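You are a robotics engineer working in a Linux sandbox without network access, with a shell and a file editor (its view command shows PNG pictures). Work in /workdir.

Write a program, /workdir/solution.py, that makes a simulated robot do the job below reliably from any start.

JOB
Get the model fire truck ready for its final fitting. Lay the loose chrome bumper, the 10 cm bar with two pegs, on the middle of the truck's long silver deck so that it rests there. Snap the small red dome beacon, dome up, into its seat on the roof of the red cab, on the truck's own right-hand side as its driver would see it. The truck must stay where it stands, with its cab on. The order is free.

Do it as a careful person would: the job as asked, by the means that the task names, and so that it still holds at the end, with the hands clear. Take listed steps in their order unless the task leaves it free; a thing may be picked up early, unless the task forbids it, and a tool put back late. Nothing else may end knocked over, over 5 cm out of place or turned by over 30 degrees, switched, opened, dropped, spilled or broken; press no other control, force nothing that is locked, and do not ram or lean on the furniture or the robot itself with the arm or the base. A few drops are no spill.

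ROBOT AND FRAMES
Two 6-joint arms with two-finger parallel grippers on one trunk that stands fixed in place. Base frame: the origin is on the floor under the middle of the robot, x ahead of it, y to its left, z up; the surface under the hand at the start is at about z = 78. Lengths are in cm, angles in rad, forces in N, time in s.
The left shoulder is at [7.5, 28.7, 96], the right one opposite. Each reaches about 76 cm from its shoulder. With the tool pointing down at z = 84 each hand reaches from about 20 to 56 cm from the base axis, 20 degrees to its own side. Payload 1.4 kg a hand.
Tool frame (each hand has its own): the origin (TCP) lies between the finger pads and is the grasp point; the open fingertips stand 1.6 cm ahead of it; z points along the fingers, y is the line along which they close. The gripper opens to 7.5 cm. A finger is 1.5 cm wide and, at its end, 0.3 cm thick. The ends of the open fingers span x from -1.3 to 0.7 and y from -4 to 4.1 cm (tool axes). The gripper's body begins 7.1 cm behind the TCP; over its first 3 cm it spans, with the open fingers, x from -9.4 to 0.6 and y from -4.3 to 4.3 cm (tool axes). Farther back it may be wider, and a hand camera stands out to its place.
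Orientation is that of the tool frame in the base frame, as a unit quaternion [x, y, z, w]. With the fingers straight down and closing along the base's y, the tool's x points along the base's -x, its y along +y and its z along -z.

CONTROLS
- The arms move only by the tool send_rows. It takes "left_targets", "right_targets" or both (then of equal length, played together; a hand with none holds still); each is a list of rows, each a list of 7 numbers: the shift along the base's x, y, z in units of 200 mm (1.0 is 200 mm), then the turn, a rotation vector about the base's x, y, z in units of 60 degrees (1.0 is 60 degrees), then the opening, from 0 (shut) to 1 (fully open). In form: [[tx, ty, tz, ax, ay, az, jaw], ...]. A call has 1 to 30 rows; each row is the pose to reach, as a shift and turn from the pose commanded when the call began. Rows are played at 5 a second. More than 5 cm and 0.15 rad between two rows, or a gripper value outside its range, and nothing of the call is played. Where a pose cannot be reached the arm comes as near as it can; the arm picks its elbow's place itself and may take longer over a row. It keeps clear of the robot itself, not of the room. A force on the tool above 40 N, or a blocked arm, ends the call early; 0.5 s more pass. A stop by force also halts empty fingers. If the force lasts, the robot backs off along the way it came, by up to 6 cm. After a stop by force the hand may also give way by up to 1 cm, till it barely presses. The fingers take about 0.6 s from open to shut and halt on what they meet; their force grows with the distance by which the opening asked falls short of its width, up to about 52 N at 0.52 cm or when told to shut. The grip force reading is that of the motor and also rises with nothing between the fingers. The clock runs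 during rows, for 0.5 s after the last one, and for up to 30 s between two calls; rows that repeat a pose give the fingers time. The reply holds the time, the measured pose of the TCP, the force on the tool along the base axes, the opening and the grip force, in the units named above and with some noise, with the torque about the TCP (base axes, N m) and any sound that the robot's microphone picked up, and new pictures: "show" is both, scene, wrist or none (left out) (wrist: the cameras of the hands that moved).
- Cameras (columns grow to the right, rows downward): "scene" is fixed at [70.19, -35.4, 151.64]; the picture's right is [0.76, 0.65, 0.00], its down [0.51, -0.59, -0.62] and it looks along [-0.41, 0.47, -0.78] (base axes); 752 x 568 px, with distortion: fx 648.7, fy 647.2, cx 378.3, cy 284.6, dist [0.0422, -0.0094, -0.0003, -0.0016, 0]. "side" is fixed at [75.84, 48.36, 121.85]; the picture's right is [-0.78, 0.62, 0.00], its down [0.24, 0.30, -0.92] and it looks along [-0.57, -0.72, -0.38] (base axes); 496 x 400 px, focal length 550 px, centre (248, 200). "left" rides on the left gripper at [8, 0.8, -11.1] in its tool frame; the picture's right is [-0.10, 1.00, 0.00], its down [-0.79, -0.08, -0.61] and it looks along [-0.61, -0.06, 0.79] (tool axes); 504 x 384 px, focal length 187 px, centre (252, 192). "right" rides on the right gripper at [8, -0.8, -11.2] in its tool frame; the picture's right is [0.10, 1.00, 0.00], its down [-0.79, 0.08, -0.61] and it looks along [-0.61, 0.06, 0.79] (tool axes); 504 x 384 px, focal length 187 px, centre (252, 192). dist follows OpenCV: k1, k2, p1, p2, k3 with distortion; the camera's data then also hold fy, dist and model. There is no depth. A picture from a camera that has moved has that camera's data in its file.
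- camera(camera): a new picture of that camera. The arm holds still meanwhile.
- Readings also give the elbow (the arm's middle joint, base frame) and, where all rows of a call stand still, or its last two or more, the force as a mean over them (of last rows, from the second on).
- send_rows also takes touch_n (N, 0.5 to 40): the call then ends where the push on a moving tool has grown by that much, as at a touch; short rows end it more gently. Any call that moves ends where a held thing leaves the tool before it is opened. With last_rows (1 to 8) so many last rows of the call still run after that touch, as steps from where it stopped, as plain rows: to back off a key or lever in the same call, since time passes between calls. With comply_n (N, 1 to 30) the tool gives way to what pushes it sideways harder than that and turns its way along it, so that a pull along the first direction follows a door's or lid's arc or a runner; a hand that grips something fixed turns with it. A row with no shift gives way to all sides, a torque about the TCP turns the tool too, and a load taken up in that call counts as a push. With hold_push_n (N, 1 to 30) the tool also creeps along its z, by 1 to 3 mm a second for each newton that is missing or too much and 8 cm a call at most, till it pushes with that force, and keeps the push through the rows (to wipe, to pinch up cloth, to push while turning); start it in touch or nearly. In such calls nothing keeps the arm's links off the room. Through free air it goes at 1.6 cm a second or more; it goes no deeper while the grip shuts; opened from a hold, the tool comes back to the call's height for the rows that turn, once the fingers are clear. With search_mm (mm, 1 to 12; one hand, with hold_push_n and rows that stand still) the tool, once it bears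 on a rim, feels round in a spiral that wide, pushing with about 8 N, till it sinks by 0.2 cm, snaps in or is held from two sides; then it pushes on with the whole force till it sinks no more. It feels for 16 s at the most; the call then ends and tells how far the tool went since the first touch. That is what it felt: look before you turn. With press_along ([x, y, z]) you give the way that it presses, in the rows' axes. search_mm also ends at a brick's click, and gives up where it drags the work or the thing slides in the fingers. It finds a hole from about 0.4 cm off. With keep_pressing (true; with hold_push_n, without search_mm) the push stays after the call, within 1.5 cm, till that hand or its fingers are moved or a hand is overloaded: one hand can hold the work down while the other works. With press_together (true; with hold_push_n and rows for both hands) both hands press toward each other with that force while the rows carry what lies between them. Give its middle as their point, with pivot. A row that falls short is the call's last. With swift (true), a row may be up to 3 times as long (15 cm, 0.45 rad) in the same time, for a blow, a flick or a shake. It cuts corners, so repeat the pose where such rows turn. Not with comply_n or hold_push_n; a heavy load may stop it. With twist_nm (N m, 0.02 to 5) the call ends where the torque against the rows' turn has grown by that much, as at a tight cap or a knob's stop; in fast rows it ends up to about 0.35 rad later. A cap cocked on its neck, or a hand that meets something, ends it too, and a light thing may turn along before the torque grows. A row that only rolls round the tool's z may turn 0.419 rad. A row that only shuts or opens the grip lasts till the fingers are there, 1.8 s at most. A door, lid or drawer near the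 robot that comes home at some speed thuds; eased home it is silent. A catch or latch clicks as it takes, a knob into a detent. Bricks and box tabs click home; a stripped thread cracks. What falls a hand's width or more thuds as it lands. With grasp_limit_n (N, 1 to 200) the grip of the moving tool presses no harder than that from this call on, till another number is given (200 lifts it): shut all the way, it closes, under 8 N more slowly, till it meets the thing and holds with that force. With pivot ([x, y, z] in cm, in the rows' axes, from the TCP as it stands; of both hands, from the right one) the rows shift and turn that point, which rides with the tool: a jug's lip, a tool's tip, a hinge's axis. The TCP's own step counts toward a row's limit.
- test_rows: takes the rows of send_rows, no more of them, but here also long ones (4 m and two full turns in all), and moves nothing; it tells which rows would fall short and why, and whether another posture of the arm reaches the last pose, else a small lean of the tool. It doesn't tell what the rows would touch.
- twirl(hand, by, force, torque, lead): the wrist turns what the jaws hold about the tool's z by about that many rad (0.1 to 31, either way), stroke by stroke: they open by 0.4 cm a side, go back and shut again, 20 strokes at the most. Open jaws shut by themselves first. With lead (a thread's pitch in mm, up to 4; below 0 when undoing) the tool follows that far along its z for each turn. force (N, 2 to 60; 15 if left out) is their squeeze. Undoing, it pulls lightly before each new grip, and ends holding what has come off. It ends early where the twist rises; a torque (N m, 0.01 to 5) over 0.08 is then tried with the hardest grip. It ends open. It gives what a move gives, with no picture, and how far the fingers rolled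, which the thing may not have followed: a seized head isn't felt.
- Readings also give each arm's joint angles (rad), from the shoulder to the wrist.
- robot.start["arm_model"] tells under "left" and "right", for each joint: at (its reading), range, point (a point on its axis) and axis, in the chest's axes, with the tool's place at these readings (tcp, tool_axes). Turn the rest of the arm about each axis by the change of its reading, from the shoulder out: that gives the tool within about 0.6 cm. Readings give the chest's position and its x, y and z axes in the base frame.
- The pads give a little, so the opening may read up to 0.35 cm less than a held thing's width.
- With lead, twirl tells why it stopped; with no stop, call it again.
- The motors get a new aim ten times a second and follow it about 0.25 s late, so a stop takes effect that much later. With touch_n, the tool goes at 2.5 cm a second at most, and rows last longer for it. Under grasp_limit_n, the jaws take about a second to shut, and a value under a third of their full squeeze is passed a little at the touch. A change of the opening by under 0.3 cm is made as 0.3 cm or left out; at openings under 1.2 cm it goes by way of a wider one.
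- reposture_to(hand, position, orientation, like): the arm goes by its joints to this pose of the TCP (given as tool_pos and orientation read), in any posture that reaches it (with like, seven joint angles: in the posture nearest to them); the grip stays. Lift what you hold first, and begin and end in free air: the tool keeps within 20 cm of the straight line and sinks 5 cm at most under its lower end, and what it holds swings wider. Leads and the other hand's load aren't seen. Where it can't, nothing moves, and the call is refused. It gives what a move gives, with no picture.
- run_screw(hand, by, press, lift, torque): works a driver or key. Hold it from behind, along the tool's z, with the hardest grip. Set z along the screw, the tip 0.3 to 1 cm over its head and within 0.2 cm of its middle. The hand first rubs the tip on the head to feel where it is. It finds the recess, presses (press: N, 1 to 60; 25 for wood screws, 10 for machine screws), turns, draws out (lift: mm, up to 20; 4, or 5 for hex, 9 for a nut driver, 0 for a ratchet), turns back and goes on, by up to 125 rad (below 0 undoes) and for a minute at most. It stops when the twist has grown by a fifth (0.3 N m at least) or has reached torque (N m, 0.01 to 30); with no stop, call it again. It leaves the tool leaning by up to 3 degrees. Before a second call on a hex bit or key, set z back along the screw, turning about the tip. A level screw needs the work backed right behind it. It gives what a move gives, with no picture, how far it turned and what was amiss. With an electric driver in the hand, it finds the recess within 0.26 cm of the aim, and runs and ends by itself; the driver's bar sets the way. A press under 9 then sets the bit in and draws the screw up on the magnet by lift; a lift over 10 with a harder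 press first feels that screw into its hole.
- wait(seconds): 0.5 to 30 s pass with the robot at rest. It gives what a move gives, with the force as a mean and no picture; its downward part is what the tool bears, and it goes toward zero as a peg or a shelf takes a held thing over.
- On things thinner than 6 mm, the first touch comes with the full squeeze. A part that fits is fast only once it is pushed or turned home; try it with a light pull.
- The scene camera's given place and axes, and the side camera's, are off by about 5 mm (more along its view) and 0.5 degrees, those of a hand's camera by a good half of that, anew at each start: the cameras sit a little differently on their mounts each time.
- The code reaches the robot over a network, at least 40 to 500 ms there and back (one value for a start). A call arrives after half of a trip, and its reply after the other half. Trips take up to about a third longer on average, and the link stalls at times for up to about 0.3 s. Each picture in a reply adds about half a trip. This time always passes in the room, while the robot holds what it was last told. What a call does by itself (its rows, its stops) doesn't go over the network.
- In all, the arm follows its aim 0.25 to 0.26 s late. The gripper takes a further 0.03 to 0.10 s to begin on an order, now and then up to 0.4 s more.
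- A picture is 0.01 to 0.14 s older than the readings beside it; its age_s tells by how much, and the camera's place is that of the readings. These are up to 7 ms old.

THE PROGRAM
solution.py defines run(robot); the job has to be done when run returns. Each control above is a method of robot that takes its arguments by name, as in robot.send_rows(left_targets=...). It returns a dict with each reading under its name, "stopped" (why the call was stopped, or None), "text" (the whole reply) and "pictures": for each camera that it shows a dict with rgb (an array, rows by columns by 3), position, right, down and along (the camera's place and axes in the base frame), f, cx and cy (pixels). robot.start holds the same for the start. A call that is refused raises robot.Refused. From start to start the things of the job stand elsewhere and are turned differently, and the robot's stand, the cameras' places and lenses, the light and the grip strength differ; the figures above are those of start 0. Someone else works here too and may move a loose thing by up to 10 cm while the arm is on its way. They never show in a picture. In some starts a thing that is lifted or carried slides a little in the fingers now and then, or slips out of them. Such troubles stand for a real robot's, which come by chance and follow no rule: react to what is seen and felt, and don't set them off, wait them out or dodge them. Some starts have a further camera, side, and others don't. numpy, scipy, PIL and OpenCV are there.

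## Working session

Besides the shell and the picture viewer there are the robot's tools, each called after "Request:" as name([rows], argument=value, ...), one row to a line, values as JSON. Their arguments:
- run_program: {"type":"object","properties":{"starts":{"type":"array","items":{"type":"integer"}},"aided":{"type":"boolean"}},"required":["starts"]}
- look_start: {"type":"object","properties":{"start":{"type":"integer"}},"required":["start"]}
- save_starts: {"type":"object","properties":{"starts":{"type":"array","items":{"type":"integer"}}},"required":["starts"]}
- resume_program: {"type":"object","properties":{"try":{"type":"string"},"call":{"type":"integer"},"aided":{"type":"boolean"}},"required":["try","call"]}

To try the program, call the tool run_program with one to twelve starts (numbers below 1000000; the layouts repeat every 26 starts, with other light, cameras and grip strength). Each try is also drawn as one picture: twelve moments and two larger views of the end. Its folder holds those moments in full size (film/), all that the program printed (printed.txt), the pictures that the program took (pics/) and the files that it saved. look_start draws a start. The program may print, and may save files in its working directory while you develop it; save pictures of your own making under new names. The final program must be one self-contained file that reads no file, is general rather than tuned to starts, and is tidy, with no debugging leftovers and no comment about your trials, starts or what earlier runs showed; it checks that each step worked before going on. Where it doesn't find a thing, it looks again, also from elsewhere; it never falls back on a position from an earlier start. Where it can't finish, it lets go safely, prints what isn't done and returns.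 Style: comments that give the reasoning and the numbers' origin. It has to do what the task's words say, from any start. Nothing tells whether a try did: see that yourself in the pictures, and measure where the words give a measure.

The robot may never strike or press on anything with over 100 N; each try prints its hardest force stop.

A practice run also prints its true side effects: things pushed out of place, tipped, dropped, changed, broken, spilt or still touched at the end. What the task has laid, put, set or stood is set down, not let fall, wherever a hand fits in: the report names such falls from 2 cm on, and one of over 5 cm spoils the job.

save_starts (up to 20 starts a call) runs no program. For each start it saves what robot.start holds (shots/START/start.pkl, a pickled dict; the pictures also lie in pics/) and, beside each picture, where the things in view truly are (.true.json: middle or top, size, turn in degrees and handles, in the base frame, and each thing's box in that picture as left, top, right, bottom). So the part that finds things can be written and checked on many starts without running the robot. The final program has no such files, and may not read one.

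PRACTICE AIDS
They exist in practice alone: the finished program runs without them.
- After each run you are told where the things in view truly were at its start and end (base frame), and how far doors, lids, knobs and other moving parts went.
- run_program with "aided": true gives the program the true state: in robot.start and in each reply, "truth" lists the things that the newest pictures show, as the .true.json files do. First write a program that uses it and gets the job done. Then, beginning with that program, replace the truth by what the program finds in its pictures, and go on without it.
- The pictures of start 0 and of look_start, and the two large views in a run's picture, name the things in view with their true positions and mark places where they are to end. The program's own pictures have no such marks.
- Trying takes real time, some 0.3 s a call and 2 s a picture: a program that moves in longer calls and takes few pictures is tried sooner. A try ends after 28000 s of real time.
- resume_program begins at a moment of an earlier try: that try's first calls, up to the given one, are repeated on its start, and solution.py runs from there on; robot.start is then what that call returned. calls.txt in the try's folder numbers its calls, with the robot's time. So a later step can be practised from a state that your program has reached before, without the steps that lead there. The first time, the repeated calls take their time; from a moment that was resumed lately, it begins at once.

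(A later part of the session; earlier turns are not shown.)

```bash
cd /workdir/dev; cat src/d_arm.py
```

```text
# ---------------------------------------------------------------- the arms

# How far (rad) each joint trails its aim before friction lets it move, from the shoulder out.
DEAD_BAND = np.array([3, 13, 6, 5, 3, 6]) * 1e-3
STIFFNESS = np.array([80, 80, 80, 10, 10, 10])  # N m for each rad that a joint trails its aim
STRAIGHT_ELBOW = 0.3  # rad: the arm is stretched at 0.24, and near that the hand can't be steered
TIP_Z, TIP_X = 1.6, (-0.46, 0.59)  # the fingers' end edge in the tool's frame


class Link:
    """The robot, with the newest of each reading."""

    def __init__(self, robot):
        self.robot, self.state = robot, dict(robot.start)
        self.snapped = False  # whether a snap was heard, and no pop since

    def call(self, control, **arguments):
        try:
            reply = getattr(self.robot, control)(**arguments)
        except self.robot.Refused as refusal:
            raise Trouble(f"the robot refused a move: {refusal}") from None
        self.state.update(reply)
        for sound in re.findall("snap|pop", str(reply.get("heard"))):
            self.snapped = sound == "snap"
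        return reply

    def view(self, camera):
        return View(self.call("camera", camera=camera)["pictures"][camera])


class Arm:
    """One arm's kinematics and moves, by its readings and in the base frame. Moves are planned for
    the joints, since that is where the friction is."""

    def __init__(self, link, side):
        self.link, self.side = link, side
        model = link.state["arm_model"][side]
        chest = square(np.transpose(link.state["chest axes"]))
        origin = np.array(link.state["chest position"])
        self.used = length(model["axis"]) > 0.5  # six of the seven listed joints exist
        self.rest = np.array(model["at"])[self.used]
        self.low, self.high = np.array(model["range"])[self.used].T
        self.low[2] = STRAIGHT_ELBOW
        self.points = np.array(model["point"])[self.used] @ chest.T + origin
        self.axes = np.array(model["axis"])[self.used] @ chest.T
        self.axes /= length(self.axes)[:, None]
        self.rest_tcp = chest @ model["tcp"] + origin
        self.rest_axes = square(chest @ np.transpose(model["tool_axes"]))
        self.aim = self.joints()  # what was last commanded, less the sag: rows count from it
        self.opening = FULL_OPEN

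    def read(self, name):
        return np.array(self.link.state[f"{self.side}_{name}"])

    def joints(self):
        return self.read("joint angles")[self.used]

    def reading(self):
        return self.read("tool_pos"), Rotation.from_quat(self.read("orientation")).as_matrix()

    def forward(self, q, jacobian=False):
        steps = turn(self.axes * (q - self.rest)[:, None])
        R, t = np.eye(3), np.zeros(3)
        points, axes = np.empty((6, 3)), np.empty((6, 3))
        for j in range(6):
            points[j], axes[j] = R @ self.points[j] + t, R @ self.axes[j]
            R = R @ steps[j]
            t = points[j] - R @ self.points[j]
        p, R = R @ self.rest_tcp + t, R @ self.rest_axes
        if jacobian:  # a radian counts as 20 cm, the length of the hand
            return p, R, np.vstack([np.cross(axes, p - points).T, 20 * axes.T])
        return p, R

    def inverse(self, p, R, margin):
        """The joints for a pose, keeping the margin (rad) from their limits, or None."""
        bearing, rest_bearing = (np.arctan2(*(to - self.points[0])[1::-1]) for to in (p, self.rest_tcp))
        swivel = (np.arctan2(-R[0, 1], R[1, 1]) - bearing + np.pi) % (2 * np.pi) - np.pi
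        if abs(swivel) > self.high[5] + 0.4:
            return None
        first, last = np.sign(self.axes[[0, 5]] @ UP)  # the two arms are mirror images
        q = np.array([self.rest[0] + first * (bearing - rest_bearing), 1.0, 1.0, 1.0, np.pi / 2, last * swivel])
        before = np.inf
        for count in range(30):
            q = np.clip(q, self.low + margin, self.high - margin)
            p_now, R_now, J = self.forward(q, True)
            error = np.r_[p - p_now, 20 * turn_between(R_now, R)]
            if length(error) < 0.005:
                return q
            if length(error) > 0.97 * before and count > 4:
                break
            before = length(error)
            step = np.linalg.solve(J.T @ J + 0.02 * np.eye(6), J.T @ error)
            q = q + step / max(1, np.abs(step).max() / 0.5)
        return None

    def shifted(self, q, shift):
        """Joints that shift the hand; its attitude is kept as far as the joints allow."""
        steps = int(np.ceil(length(shift) / 1.0))
        for _ in range(steps):
            J = self.forward(q, True)[2] * np.array([1, 1, 1, 0.1, 0.1, 0.1])[:, None]
            wanted = np.r_[np.divide(shift, steps), 0, 0, 0]
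            q = np.clip(q + np.linalg.solve(J.T @ J + 0.5 * np.eye(6), J.T @ wanted), self.low, self.high)
        return q

    def strain(self, force):
        """What to add to the aims so that the fingertips, where they stand, push with that force (N).
        Merely aiming lower would push along the fingers, as the wrist is so much softer than the rest."""
        _, R, J = self.forward(self.joints(), True)
        torque = J[:3].T @ force + J[3:].T @ np.cross(TIP_Z * R[:, 2], force) / 20
        return torque / 100 / STIFFNESS

    def send(self, aims, openings=None, **options):
        """Play joint aims as rows."""
        openings = np.broadcast_to(self.opening if openings is None else openings, len(aims))
        self.opening = openings[-1]
        for first in range(0, len(aims), 30):
            p0, R0 = self.forward(self.aim)
            rows = [[*((p - p0) / 20), *(turn_between(R0, R) / (np.pi / 3)), opening / FULL_OPEN]
                    for (p, R), opening in zip(map(self.forward, aims[first:first + 30]), openings[first:])]
            reply = self.link.call("send_rows", **{f"{self.side}_targets": np.array(rows).tolist()}, **options)
            self.aim = aims[first + len(rows) - 1]
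            if reply["stopped"] or "out of reach" in reply["text"]:
                self.aim = self.joints()
                raise Trouble(f"the {self.side} arm was stopped: {reply['stopped'] or 'out of reach'}")

    def set_opening(self, opening, rows=2, **options):
        self.send([self.aim] * rows, opening, **options)

    def between(self, corners):
        """Joint waypoints through the corners, about 2 cm or 0.07 rad of the hand apart."""
        path = []
        for start, end in zip(corners, corners[1:]):
            J = self.forward((start + end) / 2, True)[2] @ (end - start)
            steps = int(np.ceil(max(length(J[:3]) / 2, length(J[3:]) / 20 / 0.07, np.abs(end - start).max() / 0.1)))
            path += [start + (end - start) * (k + 1) / steps for k in range(steps)]
        return path

    def astray(self):
        """Friction and sag leave the hand up to 1.5 cm from its aim, but not 2.5."""
        return length(self.forward(self.aim)[0] - self.reading()[0]) > 2.5

    def follow(self, path, openings=None):
        """Go along joint waypoints, each joint's aim leading by its dead band."""
        start = last = self.joints()
        lead, aims = self.aim - last, []
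        for q in path + path[-1:]:
            moving = np.abs(q - last) > 4e-4
            lead = np.where(moving, np.sign(q - last) * DEAD_BAND, lead)
            last = np.where(moving, q, last)
            aims.append(last + lead)
        self.send(aims, openings)
        if self.astray():  # it may only be late
            self.link.call("wait", seconds=2)
            if self.astray():
                raise Trouble(f"the {self.side} arm doesn't get to where it was sent")
        q = self.joints()  # a joint that has moved trails by its dead band; the rest is sag
        self.aim = q + np.where(np.abs(q - start) > 0.02, lead, np.clip(self.aim - q, -1.5 * DEAD_BAND, 1.5 * DEAD_BAND))

    def slide_in(self, aim, run_up=1.0, openings=None):
        """Come down onto an aim so that every joint is sliding, and always the same way round:
        friction then leaves the hand at the same place each time, within a millimetre. The wrist
        makes up for the sideways part; a run-up of 1 is about a centimetre high."""
        J = self.forward(aim, True)[2]
        way = np.array([3.5, 16, 10.5, 0, 0, 9]) * 1e-3 * run_up
        way[3:5] = np.linalg.lstsq(J[:2, 3:5], -J[:2] @ way, rcond=None)[0]
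        lead, rows = np.sign(way) * DEAD_BAND, round(3 * run_up)
        back = self.between([self.aim, aim - way - lead])
        aims = back + back[-1:] + [aim + lead - way * k / rows for k in range(rows, -1, -1)] + [aim + lead, aim]
        if openings:  # wide on the way, narrow once there
            self.send(aims + [aim], [openings[0]] * len(aims) + [openings[1]])
        else:
            self.send(aims)

    def press(self, aim, force):
        """Bear straight down with that force (N), aim being where the hand just touches."""
        goal = aim + self.strain(-force * UP)
        self.send(self.between([self.aim, goal]) + [goal])

    def rocked(self, q, lean, pivot):
        """Joints that turn the hand by a small rotation vector about a point of the tool's frame."""
        fixed = self.forward(q)[0] + self.forward(q)[1] @ pivot
        for _ in range(3):
            _, R, J = self.forward(q, True)
            q = q + np.linalg.solve(J, np.r_[np.cross(R @ pivot, lean), 20 * lean] / 3)
        p, R = self.forward(q)
        return self.shifted(q, fixed - p - R @ pivot)


class Hand(Arm):
    """An arm as its camera measures it against the truck, in the truck's frame."""

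    def __init__(self, link, side):
        super().__init__(link, side)
        self.frame, self.origin = np.eye(3), np.zeros(3)  # the truck's frame in the base frame
        self.twist, self.offset = np.eye(3), np.zeros(3)  # from the read pose to the true one
        self.mount = np.eye(3), np.zeros(3)               # from the camera's given seat to its true one
        self.own = None                                   # the newest picture, in the tool's frame
        self.load = None                                  # what it holds

    def true(self, p, R):
        return (p - self.origin) @ self.frame + self.offset, self.twist @ self.frame.T @ R

    def pose(self):
        return self.true(*self.reading())

    def solve(self, p, R, margin=0.02):
        return self.inverse(self.frame @ (p - self.offset) + self.origin, self.frame @ self.twist.T @ R, margin)

    def reach(self, p, R):
        q = self.solve(p, R, 0)
        if q is None:
            raise Trouble(f"the {self.side} hand can't reach far enough")
        return q

    def moved(self, q, shift):
        return self.shifted(q, self.frame @ shift)

    def leant(self, q, lean, pivot):
        return self.rocked(q, self.frame @ lean, pivot)

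    def bearing(self, p):
        """The direction (degrees) in which a place lies from the shoulder."""
        x, y, _ = p - (self.points[0] - self.origin) @ self.frame
        return np.degrees(np.arctan2(y, x))

    def shape(self, opening):
        """Balls (tool x, y, z, radius) round the fingers, the body, the camera and the load."""
        balls = [(x, side * (opening / 2 + thick), z, 0) for side in (-1, 1)
                 for z, back, thick in ((TIP_Z, -0.5, 0.3), (-1.2, -2.6, 0.8), (-3, -4.2, 1.6), (-5, -6.5, 2.6))
                 for x in np.linspace(back, 0.6, 3)]
        balls += [(x, y, -7.1, 0) for x in np.linspace(-9.4, 0.6, 5) for y in (-4.3, 0, 4.3)]
        balls += [(3, 0, -13, 0.8), (6, 0, -13, 0.8), (8.6, 0.8 if self.side == "left" else -0.8, -11.9, 1.8)]
        return np.array(balls + (self.load.balls if self.load else []))

    def clearance(self, p, R, opening, table=True):
        balls = self.shape(opening)
        points = balls[:, :3] @ R.T + p
        outside = np.maximum(np.maximum(TRUCK_BOXES[:, None, 0] - points, points - TRUCK_BOXES[:, None, 1]), 0)
        gaps = length(outside).min(axis=0)
        if table:  # 1.5 cm more for the loose parts on it
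            gaps = np.minimum(gaps, points[:, 2] - TABLE - 1.5)
        return (gaps - balls[:, 3]).min()

    def travel(self, goal, opening=None):
        """Go to the joints of goal by the lowest way that keeps 2 cm off the truck and the table.
        Where the ends are nearer than that, the way must leave them steeply."""
        start = self.joints()
        widest = max(self.opening, opening or 0)
        ends = [self.true(*self.forward(q)) for q in (start, goal)]
        ends = [(p, self.clearance(p, R, widest)) for p, R in ends]
        for up, down in sorted(itertools.product((0, 3, 6, 9, 13), repeat=2), key=sum):
            path = self.between([start, self.moved(start, UP * up), self.moved(goal, UP * down), goal])
            if all(self.clearance(p, R, widest) > min(2.0, *(gap + 0.5 * length((p - end)[:2]) for end, gap in ends)) - 0.15
                   for p, R in (self.true(*self.forward(q)) for q in path)):
                return self.follow(path or [goal], opening)
        raise Trouble(f"the {self.side} hand has no free way")

    def rise(self, height):
        q = self.joints()
        self.follow([self.moved(q, UP * z) for z in np.linspace(0, height, 2 + int(height))[1:]])

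    def draw_out(self):
        """Shift the load away from the truck, should it reach in under the deck's edge."""
        p, R = self.pose()
        if self.clearance(p, R, 0, table=False) < 1:
            shifts = [2.5 * turn(UP * angle)[0] for angle in np.arange(8) * np.pi / 4]
            shift = max(shifts, key=lambda shift: self.clearance(p + shift, R, 0, table=False))
            self.follow([self.moved(self.joints(), shift * part) for part in (0.5, 1)])

    def parking(self):
        """Beside the robot, back from the table and clear of the other arm."""
        side = 1 if self.side == "left" else -1
        return self.inverse(np.array([23, side * 39, 100]), attitude(side * 25), 0.02)

    def holds(self):
        """Empty fingers shut all the way; the thinnest grip, on the beacon, reads about 0.6 cm."""
        return self.opening == 0 and self.read("gripper_width") > 0.35

    def look(self):
        own = self.link.view(self.side).inside(*self.reading()[::-1]).carried(*self.mount)
        mask_gripper(own, self.read("gripper_width"))
        self.own = own
        return self.placed()

    def placed(self):
        """The newest picture in the truck's frame."""
        return self.own.carried(*self.pose()[::-1])

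    def sight_fingers(self, afresh):
        """Correct the camera's seat by where the newest picture shows the fingers. Only wide open
        do they tell their distance; after that, just their middle is followed."""
        own, width = copy.copy(self.own), self.read("gripper_width")
        own.clear = np.ones_like(own.clear)
        slack, reaches = ([0.3, 0.3, 0.3, 0.003, 0.003, 0.003], (8, 6, 4, 3, 2, 2)) if afresh else ([0, 0.05, 0, 0, 0, 0], (2, 2))
        fitted, counts = fit_edges(own, lambda view: finger_outlines(view, width), own.place, np.array(slack), reaches)
        if any(fits < 0.6 * seen for seen, fits in counts):
            return False
        axes = square(fitted.axes @ own.axes.T)
        self.mount = axes @ self.mount[0], axes @ (self.mount[1] - own.place) + fitted.place
        mask_gripper(fitted, width)
        self.own = fitted
        return True

    def sight_truck(self, afresh):
        """Correct the hand's pose by where the newest picture shows the truck, and give the picture
        with that pose. The readings' twist hardly changes, so only a fresh start takes it over."""
        p, R = self.pose()
        slack = np.array([1.2, 1.2, 0.7, 0.06, 0.06, 0.06] if afresh else [0.4, 0.4, 0.3, 0.015, 0.015, 0.015])
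        fitted = align_with_truck(self.placed(), p, slack, 50 if afresh else 30)
        if fitted is not None:
            axes = fitted.axes @ self.own.axes.T
            self.offset = self.offset + fitted.place - axes @ self.own.place - p
            if afresh:
                self.twist = square(axes @ R.T @ self.twist)
        return fitted
```

```bash
cd /workdir/dev; sed -n 1,310p src/e_job.py
```

```text
# ---------------------------------------------------------------- the job

ROOF_MIDDLE = np.array([0.0, 0.0, 87.0])
TABLE_MIDDLE = np.array([8.0, -15.0, TABLE])  # of the part that the hands can reach
HOLD_DOWN = np.array([0.5, -27.0, DECK_Z])  # just ahead of the rear axle, so that all wheels bear
HOVER = 4.5         # the height from which a hand has its last wide look, 2 cm over the bumper's lamps
BAR_HOVER = 6.5     # from here the fingers hide none of the bumper
TOUCH_GAP = 0.1     # the fingertips' outline stays this far above what they rest on
DOME_GRIP_Z = 0.66  # ... over the peg's end: under 0.6 they clip the rim, over 0.85 they pinch the round top
DOME_STRADDLE = 2.8
TIP_MIDDLE = np.mean(TIP_X)
# The beacon snaps in only within some 3 degrees of upright, and may sit crooked in the fingers: by up
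# to 20 degrees about their closing line, less the other way. This honeycomb covers all of that.
TILTS = 5 * np.array([(ahead + aside % 2 / 2, 0.87 * aside) for aside in range(-2, 3) for ahead in range(-4, 5)])

# The ways to take the bumper: the hand's yaw from the pegs' direction (degrees), where in the bumper's
# frame the fingers go, and their opening as they come down. They go across the bar, between the pegs
# or at the strip's nearer end, or else round both pegs.
Grip = collections.namedtuple("Grip", "yaw at straddle cost")
GRIPS = [Grip(-90, (-0.15, 0, 0), 2.8, 0), Grip(90, (-0.15, 0, 0), 2.8, 0),
         Grip(-90, (-0.1, 2.4, 0), 2.8, 10), Grip(90, (-0.1, -2.4, 0), 2.8, 10),
         Grip(0, (2.0, 0, 0), 3.9, 8), Grip(180, (2.0, 0, 0), 3.9, 8)]
# A part in a hand: its middle and balls round it in the tool's frame, the tool's axes for setting
# it down, and the joints with which it was taken.
Load = collections.namedtuple("Load", "middle balls axes taken")


def note(*words):
    pass


def lowest_tip(R, opening):
    """The height of the fingers' lowest corner over the TCP (below 0)."""
    return min(R[2] @ [x, side * opening / 2, TIP_Z] for x in TIP_X for side in (-1, 1))


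def over(place, R, grip_x, height, opening):
    """The TCP's place that puts the point grip_x of the fingers' end edge straight above place,
    with their lowest corner at that height over it."""
    p = place - R @ [grip_x, 0, TIP_Z]
    return np.r_[p[:2], place[2] + height - lowest_tip(R, opening)]


def cheapest(choices, rate):
    """Of the choices, each a cost followed by the arguments of rate, the one that costs least
    once rate's cost is added; or None."""
    best = np.inf, None
    for cost, *choice in sorted(choices):
        if cost < best[0]:
            best = min(best, (cost + rate(*choice), *choice), key=lambda rated: rated[0])
    return best if best[0] < np.inf else None


def standing_cost(hand, place, R, grip_x, opening, elbow):
    """What it costs to stand at place: coming near the truck, and bending the elbow less than
    the given angle (rad). A stretched arm jumps by millimetres whenever it is told anything."""
    p = over(place, R, grip_x, 0, opening)
    gap = min(hand.clearance(p + z * UP, R, opening, table=False) for z in (0, 2, HOVER))
    q = hand.solve(p, R, 0.06) if gap > 0.3 else None
    return np.inf if q is None else 30 * max(0, 1.6 - gap) + 100 * max(0, elbow - q[2])


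def home_in(hand, aim, measure, tolerance, tries, openings=None):
    """Slide in again and again, correcting the aim, till the error that measure() gives (cm, in
    the truck's frame) passes tolerance(error). Gives the aim and whether it passed."""
    for count in range(tries):
        hand.slide_in(aim, openings=openings)
        error = measure()
        note("  home_in", error)
        if tolerance(error):
            return aim, True
        # Later errors are mostly chance, which should not be followed in full.
        aim = hand.moved(aim, error * (0.85 if count < 1 or length(error) > 0.6 else 0.5 if count < 4 else 0.3))
    return aim, False


def feel(hand, aim, level):
    """From aim, go down till the fingers meet a surface near that level. The camera gives its
    height only to some millimetres, and a grip needs it to one.
    Gives the aim at which they just touch; the hand is left pressing with about 6 N."""
    def height():
        p, R = hand.pose()
        return p[2] + lowest_tip(R, hand.opening) - TOUCH_GAP - level

    start = height()
    for below in (0.9, 1.4, 1.9):
        hand.slide_in(hand.moved(aim, -(start + below) * UP), max(1, start + below))
        found = height()
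        note("touch", hand, below, found)
        if found + below > 0.7:  # held up by more than friction could
            hand.offset = hand.offset - found * UP
            return hand.moved(aim, (found - start) * UP)
    raise Trouble("the fingers don't meet the surface")


def let_go(hand):
    """Open slowly and only as far as needed, and draw the fingers up."""
    width = hand.read("gripper_width")
    hand.send([hand.aim] * 5, np.linspace(width, width + 1.4, 5))
    hand.load = None
    hand.rise(4)


class Search:
    """The odds of where the seat's hole lies, as the camera sees it, and of how crooked the beacon
    sits in the fingers. Places are the dome's, counted from where it should be over the seat."""

    def __init__(self, sight, reachable):
        self.along = sight * [1, 1, 0] / length(sight[:2])
        self.across = np.cross(UP, self.along)
        leans = -np.radians(TILTS) @ [self.across, self.along]  # each sets one tilt upright
        possible = [not lean.any() or reachable(lean) for lean in leans]
        self.tilts, self.leans = TILTS[possible], leans[possible]
        self.grid = level_grid(np.zeros(3), 0.72, 0.03)
        self.untried = np.ones((len(self.leans), *self.grid.shape[:2]))
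        self.levels = [0.0]

    def sunk(self, at):
        """Whether a tap ended deeper than the others by about half of the peg's 0.2 cm."""
        return at @ SEAT_SLOPE < np.median(self.levels) - 0.1

    def tilt_odds(self):
        """Fingers that are too low, as the taps' level shows, clip the rim and tilt it backward."""
        likeliest = np.clip(40 * (np.median(self.levels) - 0.02), -9, 0), 0
        return 1 / (1 + length((self.tilts - likeliest) / (6, 2.5)) ** 2)

    def rockings(self, lean):
        """The peg enters from up to 12 degrees off."""
        off = length(self.leans - lean)
        odds = self.tilt_odds() * np.exp(-0.5 * (off / 0.12) ** 2) * np.where(off == 0, 9, 1)
        return [self.leans[k] - lean for k in np.argsort(-odds) if off[k] < 0.21]

    def after_miss(self, at, lean):
        """Take in a tap that missed, and give the place and the lean for the next."""
        self.levels.append(at @ SEAT_SLOPE)
        tilts = (lean - self.leans)[:, None, None]
        pegs = at - DOME_Z * np.cross(tilts, UP)
        self.untried *= 1 - 0.5 * np.exp(-0.5 * (np.hypot(length(tilts) / 0.07, length((self.grid - pegs)[..., :2]) / 0.045)) ** 2)
        # The camera is least sure along its view, which drops 1 in 1.6; the taps' level shows that error.
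        beyond = np.clip(-1.6 * np.median(self.levels), -0.6, 0.6)
        off = self.grid - beyond * self.along
        far = np.hypot(off @ self.along / (0.1 + 0.2 * abs(beyond)), off @ self.across / 0.07)
        odds = self.untried * (np.exp(-0.5 * far ** 2) + 0.03 * np.exp(-0.5 * (far / 2.5) ** 2))
        odds = np.array([cv2.GaussianBlur(places, (0, 0), 1.7) for places in odds])
        # A new lean spoils the next tap's aim, so it has to be worth that.
        odds *= self.tilt_odds()[:, None, None] * np.where(length(tilts) == 0, 1.5, 1)
        k, *cell = np.unravel_index(odds.argmax(), odds.shape)
        return self.grid[tuple(cell)], self.leans[k]


class Job:
    def __init__(self, robot):
        self.link = Link(robot)
        self.left, self.right = self.hands = [Hand(self.link, side) for side in ("left", "right")]
        self.fixed = [name for name in ("scene", "side") if name in robot.start["pictures"]]
        self.first_views = [View(robot.start["pictures"][side]) for side in ("left", "right")]
        self.tried = []  # each grip on the bumper so far: the hand, its yaw and the bumper's place

    # -------- finding the way about

    def survey(self):
        """Fold both arms back, which frees the view, and find the truck."""
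        for hand in self.hands:
            hand.follow(hand.between([hand.joints(), hand.parking()]), FULL_OPEN)
        # The fixed cameras' places are the better known; the hands' first pictures are the reserve.
        for view in itertools.chain((self.link.view(name) for name in self.fixed[::-1] * 2), self.first_views):
            _, origin, yaw = find_truck(view)
            fitted = self.align_fixed(view.inside(turn(UP * yaw), origin))
            if fitted is not None:
                axes = view.axes @ fitted.axes.T
                frame = turn(UP * np.arctan2(axes[1, 0], axes[0, 0]))
                roof = view.on_level(fitted.project(ROOF_MIDDLE), ROOF_MIDDLE[2])
                for hand in self.hands:
                    hand.frame, hand.origin = frame, roof - ROOF_MIDDLE
                note("truck", hand.origin, np.degrees(np.arctan2(axes[1, 0], axes[0, 0])))
                return
        raise Trouble("the truck is not to be seen")

    @staticmethod
    def align_fixed(view):
        # The truck may be some cm and degrees off, the camera's own tilt only about 0.5 degrees.
        return align_with_truck(view, ROOF_MIDDLE, np.array([1.5, 1.5, 0.4, 0.008, 0.008, 0.06]))

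    def views(self):
        """New pictures in the truck's frame, one after the other: first of the fixed cameras, then
        of each hand from above the truck."""
        for name in self.fixed:
            view = self.link.view(name).inside(self.left.frame, self.left.origin)
            yield self.align_fixed(view) or view
        for hand, place in ((self.left, SEAT), (self.right, DECK_MIDDLE)):
            view = self.lookout(hand, place)
            hand.travel(hand.parking())
            yield view

    @staticmethod
    def lookout(hand, place):
        """Look down on the truck and on place from above, and take the hand's bearings anew."""
        # From over the cab slantwise back, or from over the deck's middle: both ends are in view.
        y, yaw = (0, -40) if place[1] > -8 or hand.side == "left" else (-22, 0)
        for x, z in ((3, 94), (0, 96), (-4, 94)):
            p = np.array([x, y, z])
            choices = (hand.solve(p, attitude(yaw, pitch), 0.12) for pitch in range(5, 41, 5))
            q = next((q for q in choices if q is not None and q[2] > 0.7), None)
            if q is not None:
                hand.travel(q, FULL_OPEN)
                hand.mount = np.eye(3), np.zeros(3)
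                hand.look()
                if hand.sight_fingers(afresh=True):
                    view = hand.sight_truck(afresh=True)
                    note("lookout", hand, view is not None)
                    if view is not None:
                        return view
        raise Trouble(f"the {hand.side} hand's camera can't make out the truck")

    def withdraw(self):
        """Take both hands away from the truck, with what they hold."""
        for hand in self.hands:
            if hand.opening == 0 and (not hand.holds() or hand.load is None):
                let_go(hand)
            if np.abs(hand.joints() - hand.parking()).max() > 0.2:
                hand.rise(3)
                hand.travel(hand.parking())

    def put_back(self):
        """Set what a hand still holds down where it was taken."""
        for hand in self.hands:
            if hand.holds():
                above = hand.moved(hand.load.taken, 1.5 * UP)
                hand.travel(hand.moved(above, 2 * UP))
                hand.slide_in(above)
                hand.slide_in(hand.load.taken)
                let_go(hand)

    def persist(self, step, tries):
        """Try a step till it works; gives whether it did."""
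        for _ in range(tries):
            try:
                self.withdraw()
                step()
                return True
            except Trouble as trouble:
                print(f"{step.__name__}: {trouble}")
                note("TROUBLE", step.__name__, str(trouble), self.left, _truth("chrome bumper"))
        return False

    # -------- the bumper

    @staticmethod
    def sight_bumper(view, near, reach, doubt):
        """The bumper's place and yaw within reach of near, or None. The camera's height over the
        surface may be off by doubt (cm), which at a grazing angle changes the strip's size."""
        score, place, yaw = max((find_bumper(view, near, reach, near[2] + z) for z in {-doubt, 0, doubt, 2 * doubt}),
                                key=lambda found: found[0])
        found = measure_bumper(view, place, yaw, [0.5, 0.5, 0.05 + doubt / 2]) if score > 0.25 else None
        note("sight bumper", score, place, found)
        return found and (view.on_level(view.project(found[0] + BAR_HEIGHT * UP), near[2] + BAR_HEIGHT) - BAR_HEIGHT * UP, found[1])

    def seek_bumper(self):
        for view in self.views():
            found = self.sight_bumper(view, DECK_MIDDLE, 21, 0) or self.sight_bumper(view, TABLE_MIDDLE, 34, 0)
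            if found:
                return found
        raise Trouble("the bumper is not to be seen")

    @staticmethod
    def is_laid(place, yaw):
        """Whether the bumper lies in the deck's middle, clear of the step and of the edge."""
        outline = np.array([(-BAR_WIDTH / 2, -BAR_HALF, 0), (-BAR_WIDTH / 2, BAR_HALF, 0), (PEG_END, 0, 0)]) @ turn(UP * yaw).T + place
        return length(outline.mean(axis=0) - DECK_MIDDLE) < 2.5 and STEP_X - 0.5 < outline[:, 0].min() and outline[:, 0].max() < DECK_HALF

    @staticmethod
    def plan_deck(hand, grip, pitch):
        """The hand's attitude that lays the bumper along the deck, or None."""
        for yaw in sorted((grip.yaw, grip.yaw - 180), key=lambda yaw: -np.cos(np.radians(yaw - hand.bearing(DECK_MIDDLE)))):
            if standing_cost(hand, DECK_MIDDLE + 0.8 * UP, attitude(yaw, pitch), TIP_MIDDLE, 1.5, 0) < np.inf:
                return attitude(yaw, pitch)
        return None

    def plan_bumper(self, hand, place, yaw):
        """The most upright way to take the bumper that also reaches the deck: (cost, grip, skew, pitch,
        roll). Skewed fingers turn it as they close; rolled ones lift a pad off it, which costs most."""
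        def rate(grip, skew, pitch, roll):
            R = attitude(np.degrees(yaw) + grip.yaw + skew, pitch, roll)
            at = place + turn(UP * yaw) @ grip.at + 0.8 * UP * over_deck(place)  # touching the deck is allowed
            cost = standing_cost(hand, at, R, TIP_MIDDLE, grip.straddle, 0.8)
            return cost if cost == np.inf or self.plan_deck(hand, grip, pitch) is not None else np.inf

        # What has failed with the bumper at this place is likely to fail again.
        failed = [grip_yaw for by, grip_yaw, at in self.tried if by is hand and length(at - place) < 1]
        return cheapest([(grip.cost + 20 * failed.count(grip.yaw) + 1.5 * abs(skew) + abs(pitch) + 2.5 * abs(roll), grip, skew, pitch, roll)
                         for grip in GRIPS for skew in (-10, 0, 10) for pitch in range(-20, 41, 4)
                         for roll in (range(-12, 13, 4) if grip.yaw % 180 else [0])], rate)

    def hover_over_bumper(self, hand, goal, opening, place, yaw):
        """Take the hand above the joints of goal, see that the bumper is still at place, and correct
        the hand's pose by it. Gleams or the truck may hide the strip from one point of view."""
        ahead = hand.true(*hand.forward(goal))[1][:, 0] * [-1, -1, 0]
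        for shift in (0 * UP, 4 * ahead, 4 * UP):
            hand.travel(hand.moved(goal, BAR_HOVER * UP + shift), opening)
            found = self.sight_bumper(hand.look(), place, 12, 0.5)
            if found:
                if length(found[0] - place) > 2.5 or np.cos(found[1] - yaw) < np.cos(0.15):
                    raise Trouble("the bumper has been moved")
                hand.offset = hand.offset + place - found[0]
                hand.twist = turn(UP * (yaw - found[1])) @ hand.twist
                return
        raise Trouble("the bumper is not where it was")

    def take_bumper(self, place, yaw):
        plans = [(plan[0] + 5 * (hand is self.left), hand) for hand in self.hands if (plan := self.plan_bumper(hand, place, yaw))]
```

```bash
cd /workdir/dev; sed -n 310,600p src/e_job.py; cat src/z_dev.py
```

```text
        plans = [(plan[0] + 5 * (hand is self.left), hand) for hand in self.hands if (plan := self.plan_bumper(hand, place, yaw))]
        if not plans:
            raise Trouble("the bumper is out of reach")
        hand = min(plans, key=lambda plan: plan[0])[1]
        place, yaw = self.sight_bumper(self.lookout(hand, place), place, 12, 0) or (place, yaw)
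        plan = self.plan_bumper(hand, place, yaw)
        note("plan", hand.side, plan)
        if plan is None:
            raise Trouble("the bumper is out of reach")
        _, grip, skew, pitch, roll = plan
        self.tried.append((hand, grip.yaw, place.copy()))

        def goal(R, height):
            return over(place + turn(UP * yaw) @ grip.at, R, TIP_MIDDLE, height, grip.straddle)

        R = attitude(np.degrees(yaw) + grip.yaw + skew, pitch, roll)
        self.hover_over_bumper(hand, hand.reach(goal(R, 0), R), grip.straddle, place, yaw)

        def error(height):
            # Low down, the camera grazes the strip or the fingers hide it; the last place then holds.
            found = measure_bumper(hand.look(), place, yaw, [0.15, 0.15, 0.15])
            note("  track bumper", found)
            if found:
                place[:2] = found[0][:2]
            p, now = hand.pose()
            return goal(now, height) - p

        aim = hand.leant(hand.joints(), UP * turn_between(hand.pose()[1], R)[2], np.zeros(3))
        aim = hand.moved(aim, goal(R, 1.9) - hand.pose()[0])
        aim, _ = home_in(hand, aim, lambda: error(1.9), lambda e: length(e[:2]) < 0.2 and abs(e[2]) < 0.4, 8)
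        # The fingers stay lightly on the table, which keeps them at the low bar's height.
        aim = hand.moved(feel(hand, aim, place[2]), -0.3 * UP)
        aim, _ = home_in(hand, aim, lambda: error(0) * [1, 1, 0], lambda e: length(e) < 0.3, 6)
        p, R = hand.pose()
        # Closing lines it up with the pads and centres it between them.
        axes = attitude(grip.yaw, pitch).T
        bar = R.T @ (place - p) * [1, 0, 1]
        hand.set_opening(0, 3)
        note("closed bumper", hand.read("gripper_width"), bar)
        if hand.holds():
            # The whole of it, pegs included, is to lie in the deck's middle.
            balls = [(*(bar + axes @ ball), 1) for ball in ((0, -4, 1), (0, 0, 1), (0, 4, 1), (1.8, -1, 1), (1.8, 1, 1))]
            hand.load = Load(bar + axes[:, 0] * (PEG_END - BAR_WIDTH / 2) / 2, balls, self.plan_deck(hand, grip, pitch), aim)
            hand.rise(1)
            hand.draw_out()
            hand.look()
            note("lifted bumper", hand.read("gripper_width"))
        if not hand.holds():
            raise Trouble("the bumper is not in the fingers")
        return hand

    def lay_bumper(self):
        hand = next((hand for hand in self.hands if hand.holds()), None)
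        if hand is None:
            found = self.seek_bumper()
            if self.is_laid(*found):
                return
            hand = self.take_bumper(*found)
        R = hand.load.axes
        goal = DECK_MIDDLE + [0.3, 0, 1.2] - R @ hand.load.middle  # a little away from the step
        aim = hand.reach(goal, R)
        hand.travel(hand.moved(aim, 1.5 * UP))
        hand.look()
        note("carried", hand.read("gripper_width"), hand)
        note("over deck", hand.sight_truck(afresh=False) is not None, hand)
        aim, _ = home_in(hand, aim, lambda: goal - hand.pose()[0], lambda e: length(e) < 0.3, 4)
        # The fingertips stood on the table with it, so they meet the deck together.
        hand.press(feel(hand, aim, DECK_Z), 0)
        note("down bumper", hand.read("gripper_width"))
        let_go(hand)
        self.withdraw()
        found = self.seek_bumper()
        note("final", found)
        if not self.is_laid(*found):
            raise Trouble("the bumper doesn't lie in the deck's middle")

    # -------- the beacon

    def seek_beacon(self):
        for view in self.views():
            found = find_beacons(view, TABLE_MIDDLE, 34)
            note("seek beacon", found[:2])
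            if found and found[0][0] > 0.13:
                return found[0][1]
        raise Trouble("the beacon is not to be seen")

    @staticmethod
    def dome_grip_x(pitch):
        """A leaning pad reaches lowest at one corner, so the dome is taken nearer to that."""
        return np.clip(0.15 + pitch / 70, -0.2, 0.45)

    @staticmethod
    def plan_seat(hand, pitch):
        """Best is the view from the front left, with the roof and the deck beside the fingers."""
        for yaw in sorted(range(-120, 121, 10), key=lambda yaw: abs(yaw + 29)):
            R = attitude(yaw, pitch)
            q = hand.solve(over(SEAT, R, 0.2, 0, 1), R, 0.1)
            if q is not None and q[2] > 0.8:
                return R
        return None

    def plan_beacon(self, hand, dome):
        """The most upright way to take the beacon that also reaches the seat: (cost, yaw, pitch). The
        pads must stand plumb, since the dome lines up with them, and the less the hand turns
        afterwards the better."""
        pitches = [pitch for pitch in range(-15, 46, 3) if self.plan_seat(hand, pitch) is not None]
        return cheapest(
            [(abs(pitch - 6) + abs(yaw + 30) / 8, yaw, pitch) for pitch in pitches for yaw in range(-180, 180, 5)],
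            lambda yaw, pitch: standing_cost(hand, dome - DOME_Z * UP, attitude(yaw, pitch), self.dome_grip_x(pitch), DOME_STRADDLE, 0.95))

    def hold_truck(self, hand):
        """The seat lies ahead of the front axle, and the push that snaps the beacon in would about
        tip the truck. A few newtons on the deck prevent that, and keep it from rolling."""
        self.lookout(hand, HOLD_DOWN)
        yaw = hand.bearing(HOLD_DOWN)
        plan = cheapest([(pitch, pitch) for pitch in range(0, 31, 5)], lambda pitch: standing_cost(
            hand, HOLD_DOWN + 2 * UP, attitude(yaw, pitch), TIP_MIDDLE, 1.5, 1.1))
        if plan is None:
            raise Trouble("the deck is out of reach")
        R = attitude(yaw, plan[1])
        aim = hand.reach(over(HOLD_DOWN, R, TIP_MIDDLE, 1.5, 1.5), R)
        hand.travel(hand.moved(aim, 1.5 * UP), 1.5)
        hand.slide_in(aim)
        feel(hand, aim, DECK_Z)

    def take_beacon(self, hand, dome):
        found = find_beacons(self.lookout(hand, dome), dome, 12)
        if found and found[0][0] > 0.13:
            dome = found[0][1]
        for _ in range(4):  # till it is found where it was expected
            plan = self.plan_beacon(hand, dome)
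            note("plan", hand.side, plan, dome)
            if plan is None:
                raise Trouble("the beacon is out of reach")
            R, grip_x = attitude(*plan[1:]), self.dome_grip_x(plan[2])
            hand.travel(hand.moved(hand.reach(over(dome - DOME_Z * UP, R, grip_x, 0, DOME_STRADDLE), R), HOVER * UP), DOME_STRADDLE)
            found = find_beacons(hand.look(), dome, 12)
            note("hover", found[:2], hand)
            if not found or found[0][0] < 0.2:
                raise Trouble("the beacon is not where it was")
            was, dome = dome, found[0][1]
            if length(dome - was) < 1.5:
                break

        def error(height):
            nonlocal dome
            hand.look()
            hand.sight_fingers(afresh=False)
            view = hand.placed()
            pixel = measure_dome(view, dome, 1.0)
            if pixel is None:
                raise Trouble("the beacon is not where it was")
            dome = view.on_level(pixel, TABLE + DOME_Z)
            p, now = hand.pose()
            return over(dome - DOME_Z * UP, now, grip_x, height, DOME_WIDTH) - p

        aim = hand.moved(hand.joints(), error(2.0))
        aim, _ = home_in(hand, aim, lambda: error(2.0), lambda e: length(e[:2]) < 0.25 and abs(e[2]) < 0.4, 6)
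        heights = []
        for _ in range(3):  # a single touch is a millimetre off now and then
            aim = hand.moved(feel(hand, aim, TABLE), (DOME_GRIP_Z - TOUCH_GAP) * UP)
            heights.append(hand.offset[2])
            aim, _ = home_in(hand, aim, lambda: error(DOME_GRIP_Z), lambda e: length(e) < 0.25, 6)
        hand.offset[2] = np.median(heights)
        for _ in range(3):
            aim, there = home_in(hand, aim, lambda: error(DOME_GRIP_Z), lambda e: (
                abs(e @ R[:, 1]) < 0.04 and abs(e[2]) < 0.06 and length(e[:2]) < 0.1), 60, (2.6, 1.6))
            if not there:
                raise Trouble("the fingers won't centre on the beacon")
            p, now = hand.pose()
            held = now.T @ (dome - p) * [1, 0, 1]
            note("before close", hand, held)
            hand.set_opening(0, 1)
            hand.look()
            note("closed", hand, hand.read("gripper_width"), hand.pose()[0] - p)
            if not hand.holds() or hand.read("gripper_width") > 0.55:
                break
            # Narrower than the dome's 0.6: it is pinched by its round top and would squirt out.
            hand.set_opening(1.6, 1)
            hand.offset[2] += 0.05
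        if hand.holds():
            hand.load = Load(held, [], self.plan_seat(hand, plan[2]), aim)
            hand.rise(3)
            self.sight_load(hand)
            note("lifted", hand, hand.read("gripper_width"), hand.load.middle)
        if not hand.holds():
            raise Trouble("the beacon is not in the fingers")

    @staticmethod
    def sight_load(hand):
        """See where the dome sits between the pads, taking its height there as known."""
        hand.look()
        pixel = measure_dome(hand.own, hand.load.middle, 0.6)
        if pixel is not None:
            up, ray = hand.load.axes[2], hand.own.ray(pixel)
            hand.load = hand.load._replace(middle=hand.own.place + ray * ((hand.load.middle - hand.own.place) @ up) / (ray @ up))

    def find_hole(self, hand, aim, dome_error):
        """Tap round the seat, starting from aim. Whenever the peg sinks in, yield the hand's aim and
        the further leans that may set the beacon upright, the likeliest first.

        The hole leaves about 0.5 mm of play and has no lead-in, and sliding the peg only drags the
        loose cab along. Each tap lands a millimetre off by chance, and the camera tells where."""
        search = Search(SEAT - hand.placed().place, lambda lean: hand.leant(aim, lean, hand.load.middle)[2] > 0.5)
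        wanted, lean = np.zeros(3), np.zeros(3)
        for count in range(300):
            leaning = hand.leant(aim, lean, hand.load.middle)
            hand.slide_in(leaning, 1.5)
            hand.press(leaning, 4)
            at = -dome_error()
            note("tap", count, at, at @ SEAT_SLOPE, np.degrees(lean[:2]).round(), hand, hand.read("gripper_width"))
            if self.link.snapped or search.sunk(at):
                yield leaning, search.rockings(lean)
            # Straight up before anything else: the peg may have caught in the hole's mouth.
            hand.send(hand.between([hand.aim, leaning, hand.moved(leaning, 1.3 * UP)]))
            miss = (wanted - at) * [1, 1, 0]
            likeliest, lean = search.after_miss(at, lean)
            aim = hand.moved(aim, likeliest - wanted + miss * (0.7 if length(miss) > 0.25 else 0.4))
            wanted = likeliest

    def snap_in(self, hand, aim, leans):
        """With the peg in the hole, push, and rock till the beacon is upright enough to take."""
        peg = hand.load.middle - DOME_Z * hand.load.axes[2]
        for lean in leans:
            leaning = hand.leant(aim, lean, peg)
            if not self.link.snapped:
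                hand.press(leaning, 9)
                hand.look()
                note("rock", np.degrees(lean[:2]).round(), hand, self.link.snapped)
            if self.link.snapped:
                # A strained grip can lever it out again unless the push lasts till the fingers are off.
                hand.set_opening(2.0)
                hand.look()
                note("opened", hand, self.link.snapped)
                if self.link.snapped:
                    hand.load = None
                    hand.press(leaning, 0)
                    return True
                hand.set_opening(0)
        return False

    def seat_beacon(self):
        if self.link.snapped:
            return
        hand = self.left
        dome = None if hand.holds() else self.seek_beacon()
        self.hold_truck(self.right)
        if dome is not None:
            self.take_beacon(hand, dome)
        R, target = hand.load.axes, SEAT + DOME_Z * UP
        hand.travel(hand.moved(hand.reach(target - R @ hand.load.middle, R), 2.5 * UP))
        hand.look()
        note("over seat", hand.sight_truck(afresh=False) is not None, hand, hand.read("gripper_width"), measure_dome(hand.own, hand.load.middle, 0.6), hand.own.project(hand.load.middle))

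        def error(height=0.0):
            for _ in range(3):
                hand.look()
                if not hand.holds():
                    raise Trouble("the beacon is not in the fingers")
                if hand.sight_truck(afresh=False) is not None:
                    p, now = hand.pose()
                    return target + height * UP - (p + now @ hand.load.middle)
            raise Trouble("the roof can't be made out")

        aim, _ = home_in(hand, hand.reach(target + 0.6 * UP - R @ hand.load.middle, R), lambda: error(0.6),
                         lambda e: length(e[:2]) < 0.15 and abs(e[2]) < 0.15, 8)
        if not any(self.snap_in(hand, *sunk) for sunk in self.find_hole(hand, hand.moved(aim, -0.85 * UP), error)):
            raise Trouble("the beacon doesn't snap in")
        hand.rise(3)
        hand.look()
        note("released", hand, self.link.snapped)
        if not self.link.snapped:
            raise Trouble("the beacon came out again")


def run(robot):
    job = Job(robot)
    try:
        job.survey()
    except Trouble as trouble:
        print("Not done: the beacon and the bumper, as", trouble)
        return
    for step, what in ((job.seat_beacon, "the beacon is not in its seat"), (job.lay_bumper, "the bumper is not on the deck")):
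        if not job.persist(step, 5):
            print("Not done:", what)
            job.persist(job.put_back, 2)
    job.persist(job.withdraw, 2)


# ---- dev wrapper
import sys, pickle, time
sys.path.insert(0,'/workdir/dev')
import geo
np.set_printoptions(precision=2,suppress=True,linewidth=200,legacy='1.25')
_LOG=[]; _S={}
_call=Link.call
def _dev_call(self,control,**kw):
    r=_call(self,control,**kw); _S['link']=self
    pics={k:dict(v,rgb=cv2.imencode('.png',v['rgb'])[1]) for k,v in r.get('pictures',{}).items()} if SAVE else {}
    _LOG.append((control,dict({k:v for k,v in self.state.items() if k!='arm_model'},pictures=pics)))
    for t in r.get('truth',None) or []: _S[t['name']]=dict(t,n=len(_LOG))
    for l in r['text'].split('\n'):
        if l.startswith('heard') or (l and not l.startswith(('left','right','chest','time_s','picture','stops so')) and control=='send_rows'): print('   #%d'%len(_LOG),l[:150])
    return r
Link.call=_dev_call
SAVE=True
def _truth(name):
    t,c=_S.get(name),_S.get('truck cab')
    if not t or not c: return ''
    return '%s%s t%d y%d%s'%(name.split()[-1][:2],np.array(t['centre'])-[*c['centre'][:2],0],t['tilt'],t['yaw'],'' if t['n']==len(_LOG) else '(old)')
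def note(*w):
    def f(x):
        if isinstance(x,Hand): return '<%s dp%s dR%s %s>'%(x.side[0],x.offset,np.degrees(Rotation.from_matrix(x.twist).as_rotvec()).round(1),_truth('roof beacon'))
        if isinstance(x,(float,np.floating)): return '%.2f'%x
        if isinstance(x,(tuple,list)): return '('+' '.join(f(y) for y in x)+')'
        return str(x)
    with open('notes.txt','a') as o: print('#%d'%len(_LOG),*map(f,w),_truth('chrome bumper') if 'bumper' in str(w[0]) or w[0] in('final',) else '',file=o)
_run=run
def run(robot):
    t=time.process_time()
    pickle.dump(robot.start,open('start.pkl','wb'))
    try: _run(robot)
    finally:
        pickle.dump(_LOG,open('log.pkl','wb')); note('cpu',time.process_time()-t)
RESUME=None
_run2=run
def run(robot):
    if RESUME:
        import replay
        d='/workdir/runs/'+RESUME[0]
        fake=replay.Fake(pickle.load(open(d+'/start.pkl','rb')),pickle.load(open(d+'/log.pkl','rb'))); real=robot
        class Both:
            start=fake.start; Refused=real.Refused
            def __getattr__(s,name): return getattr(fake if fake.n<RESUME[1] else real,name)
        robot=Both()
    _run2(robot)
```

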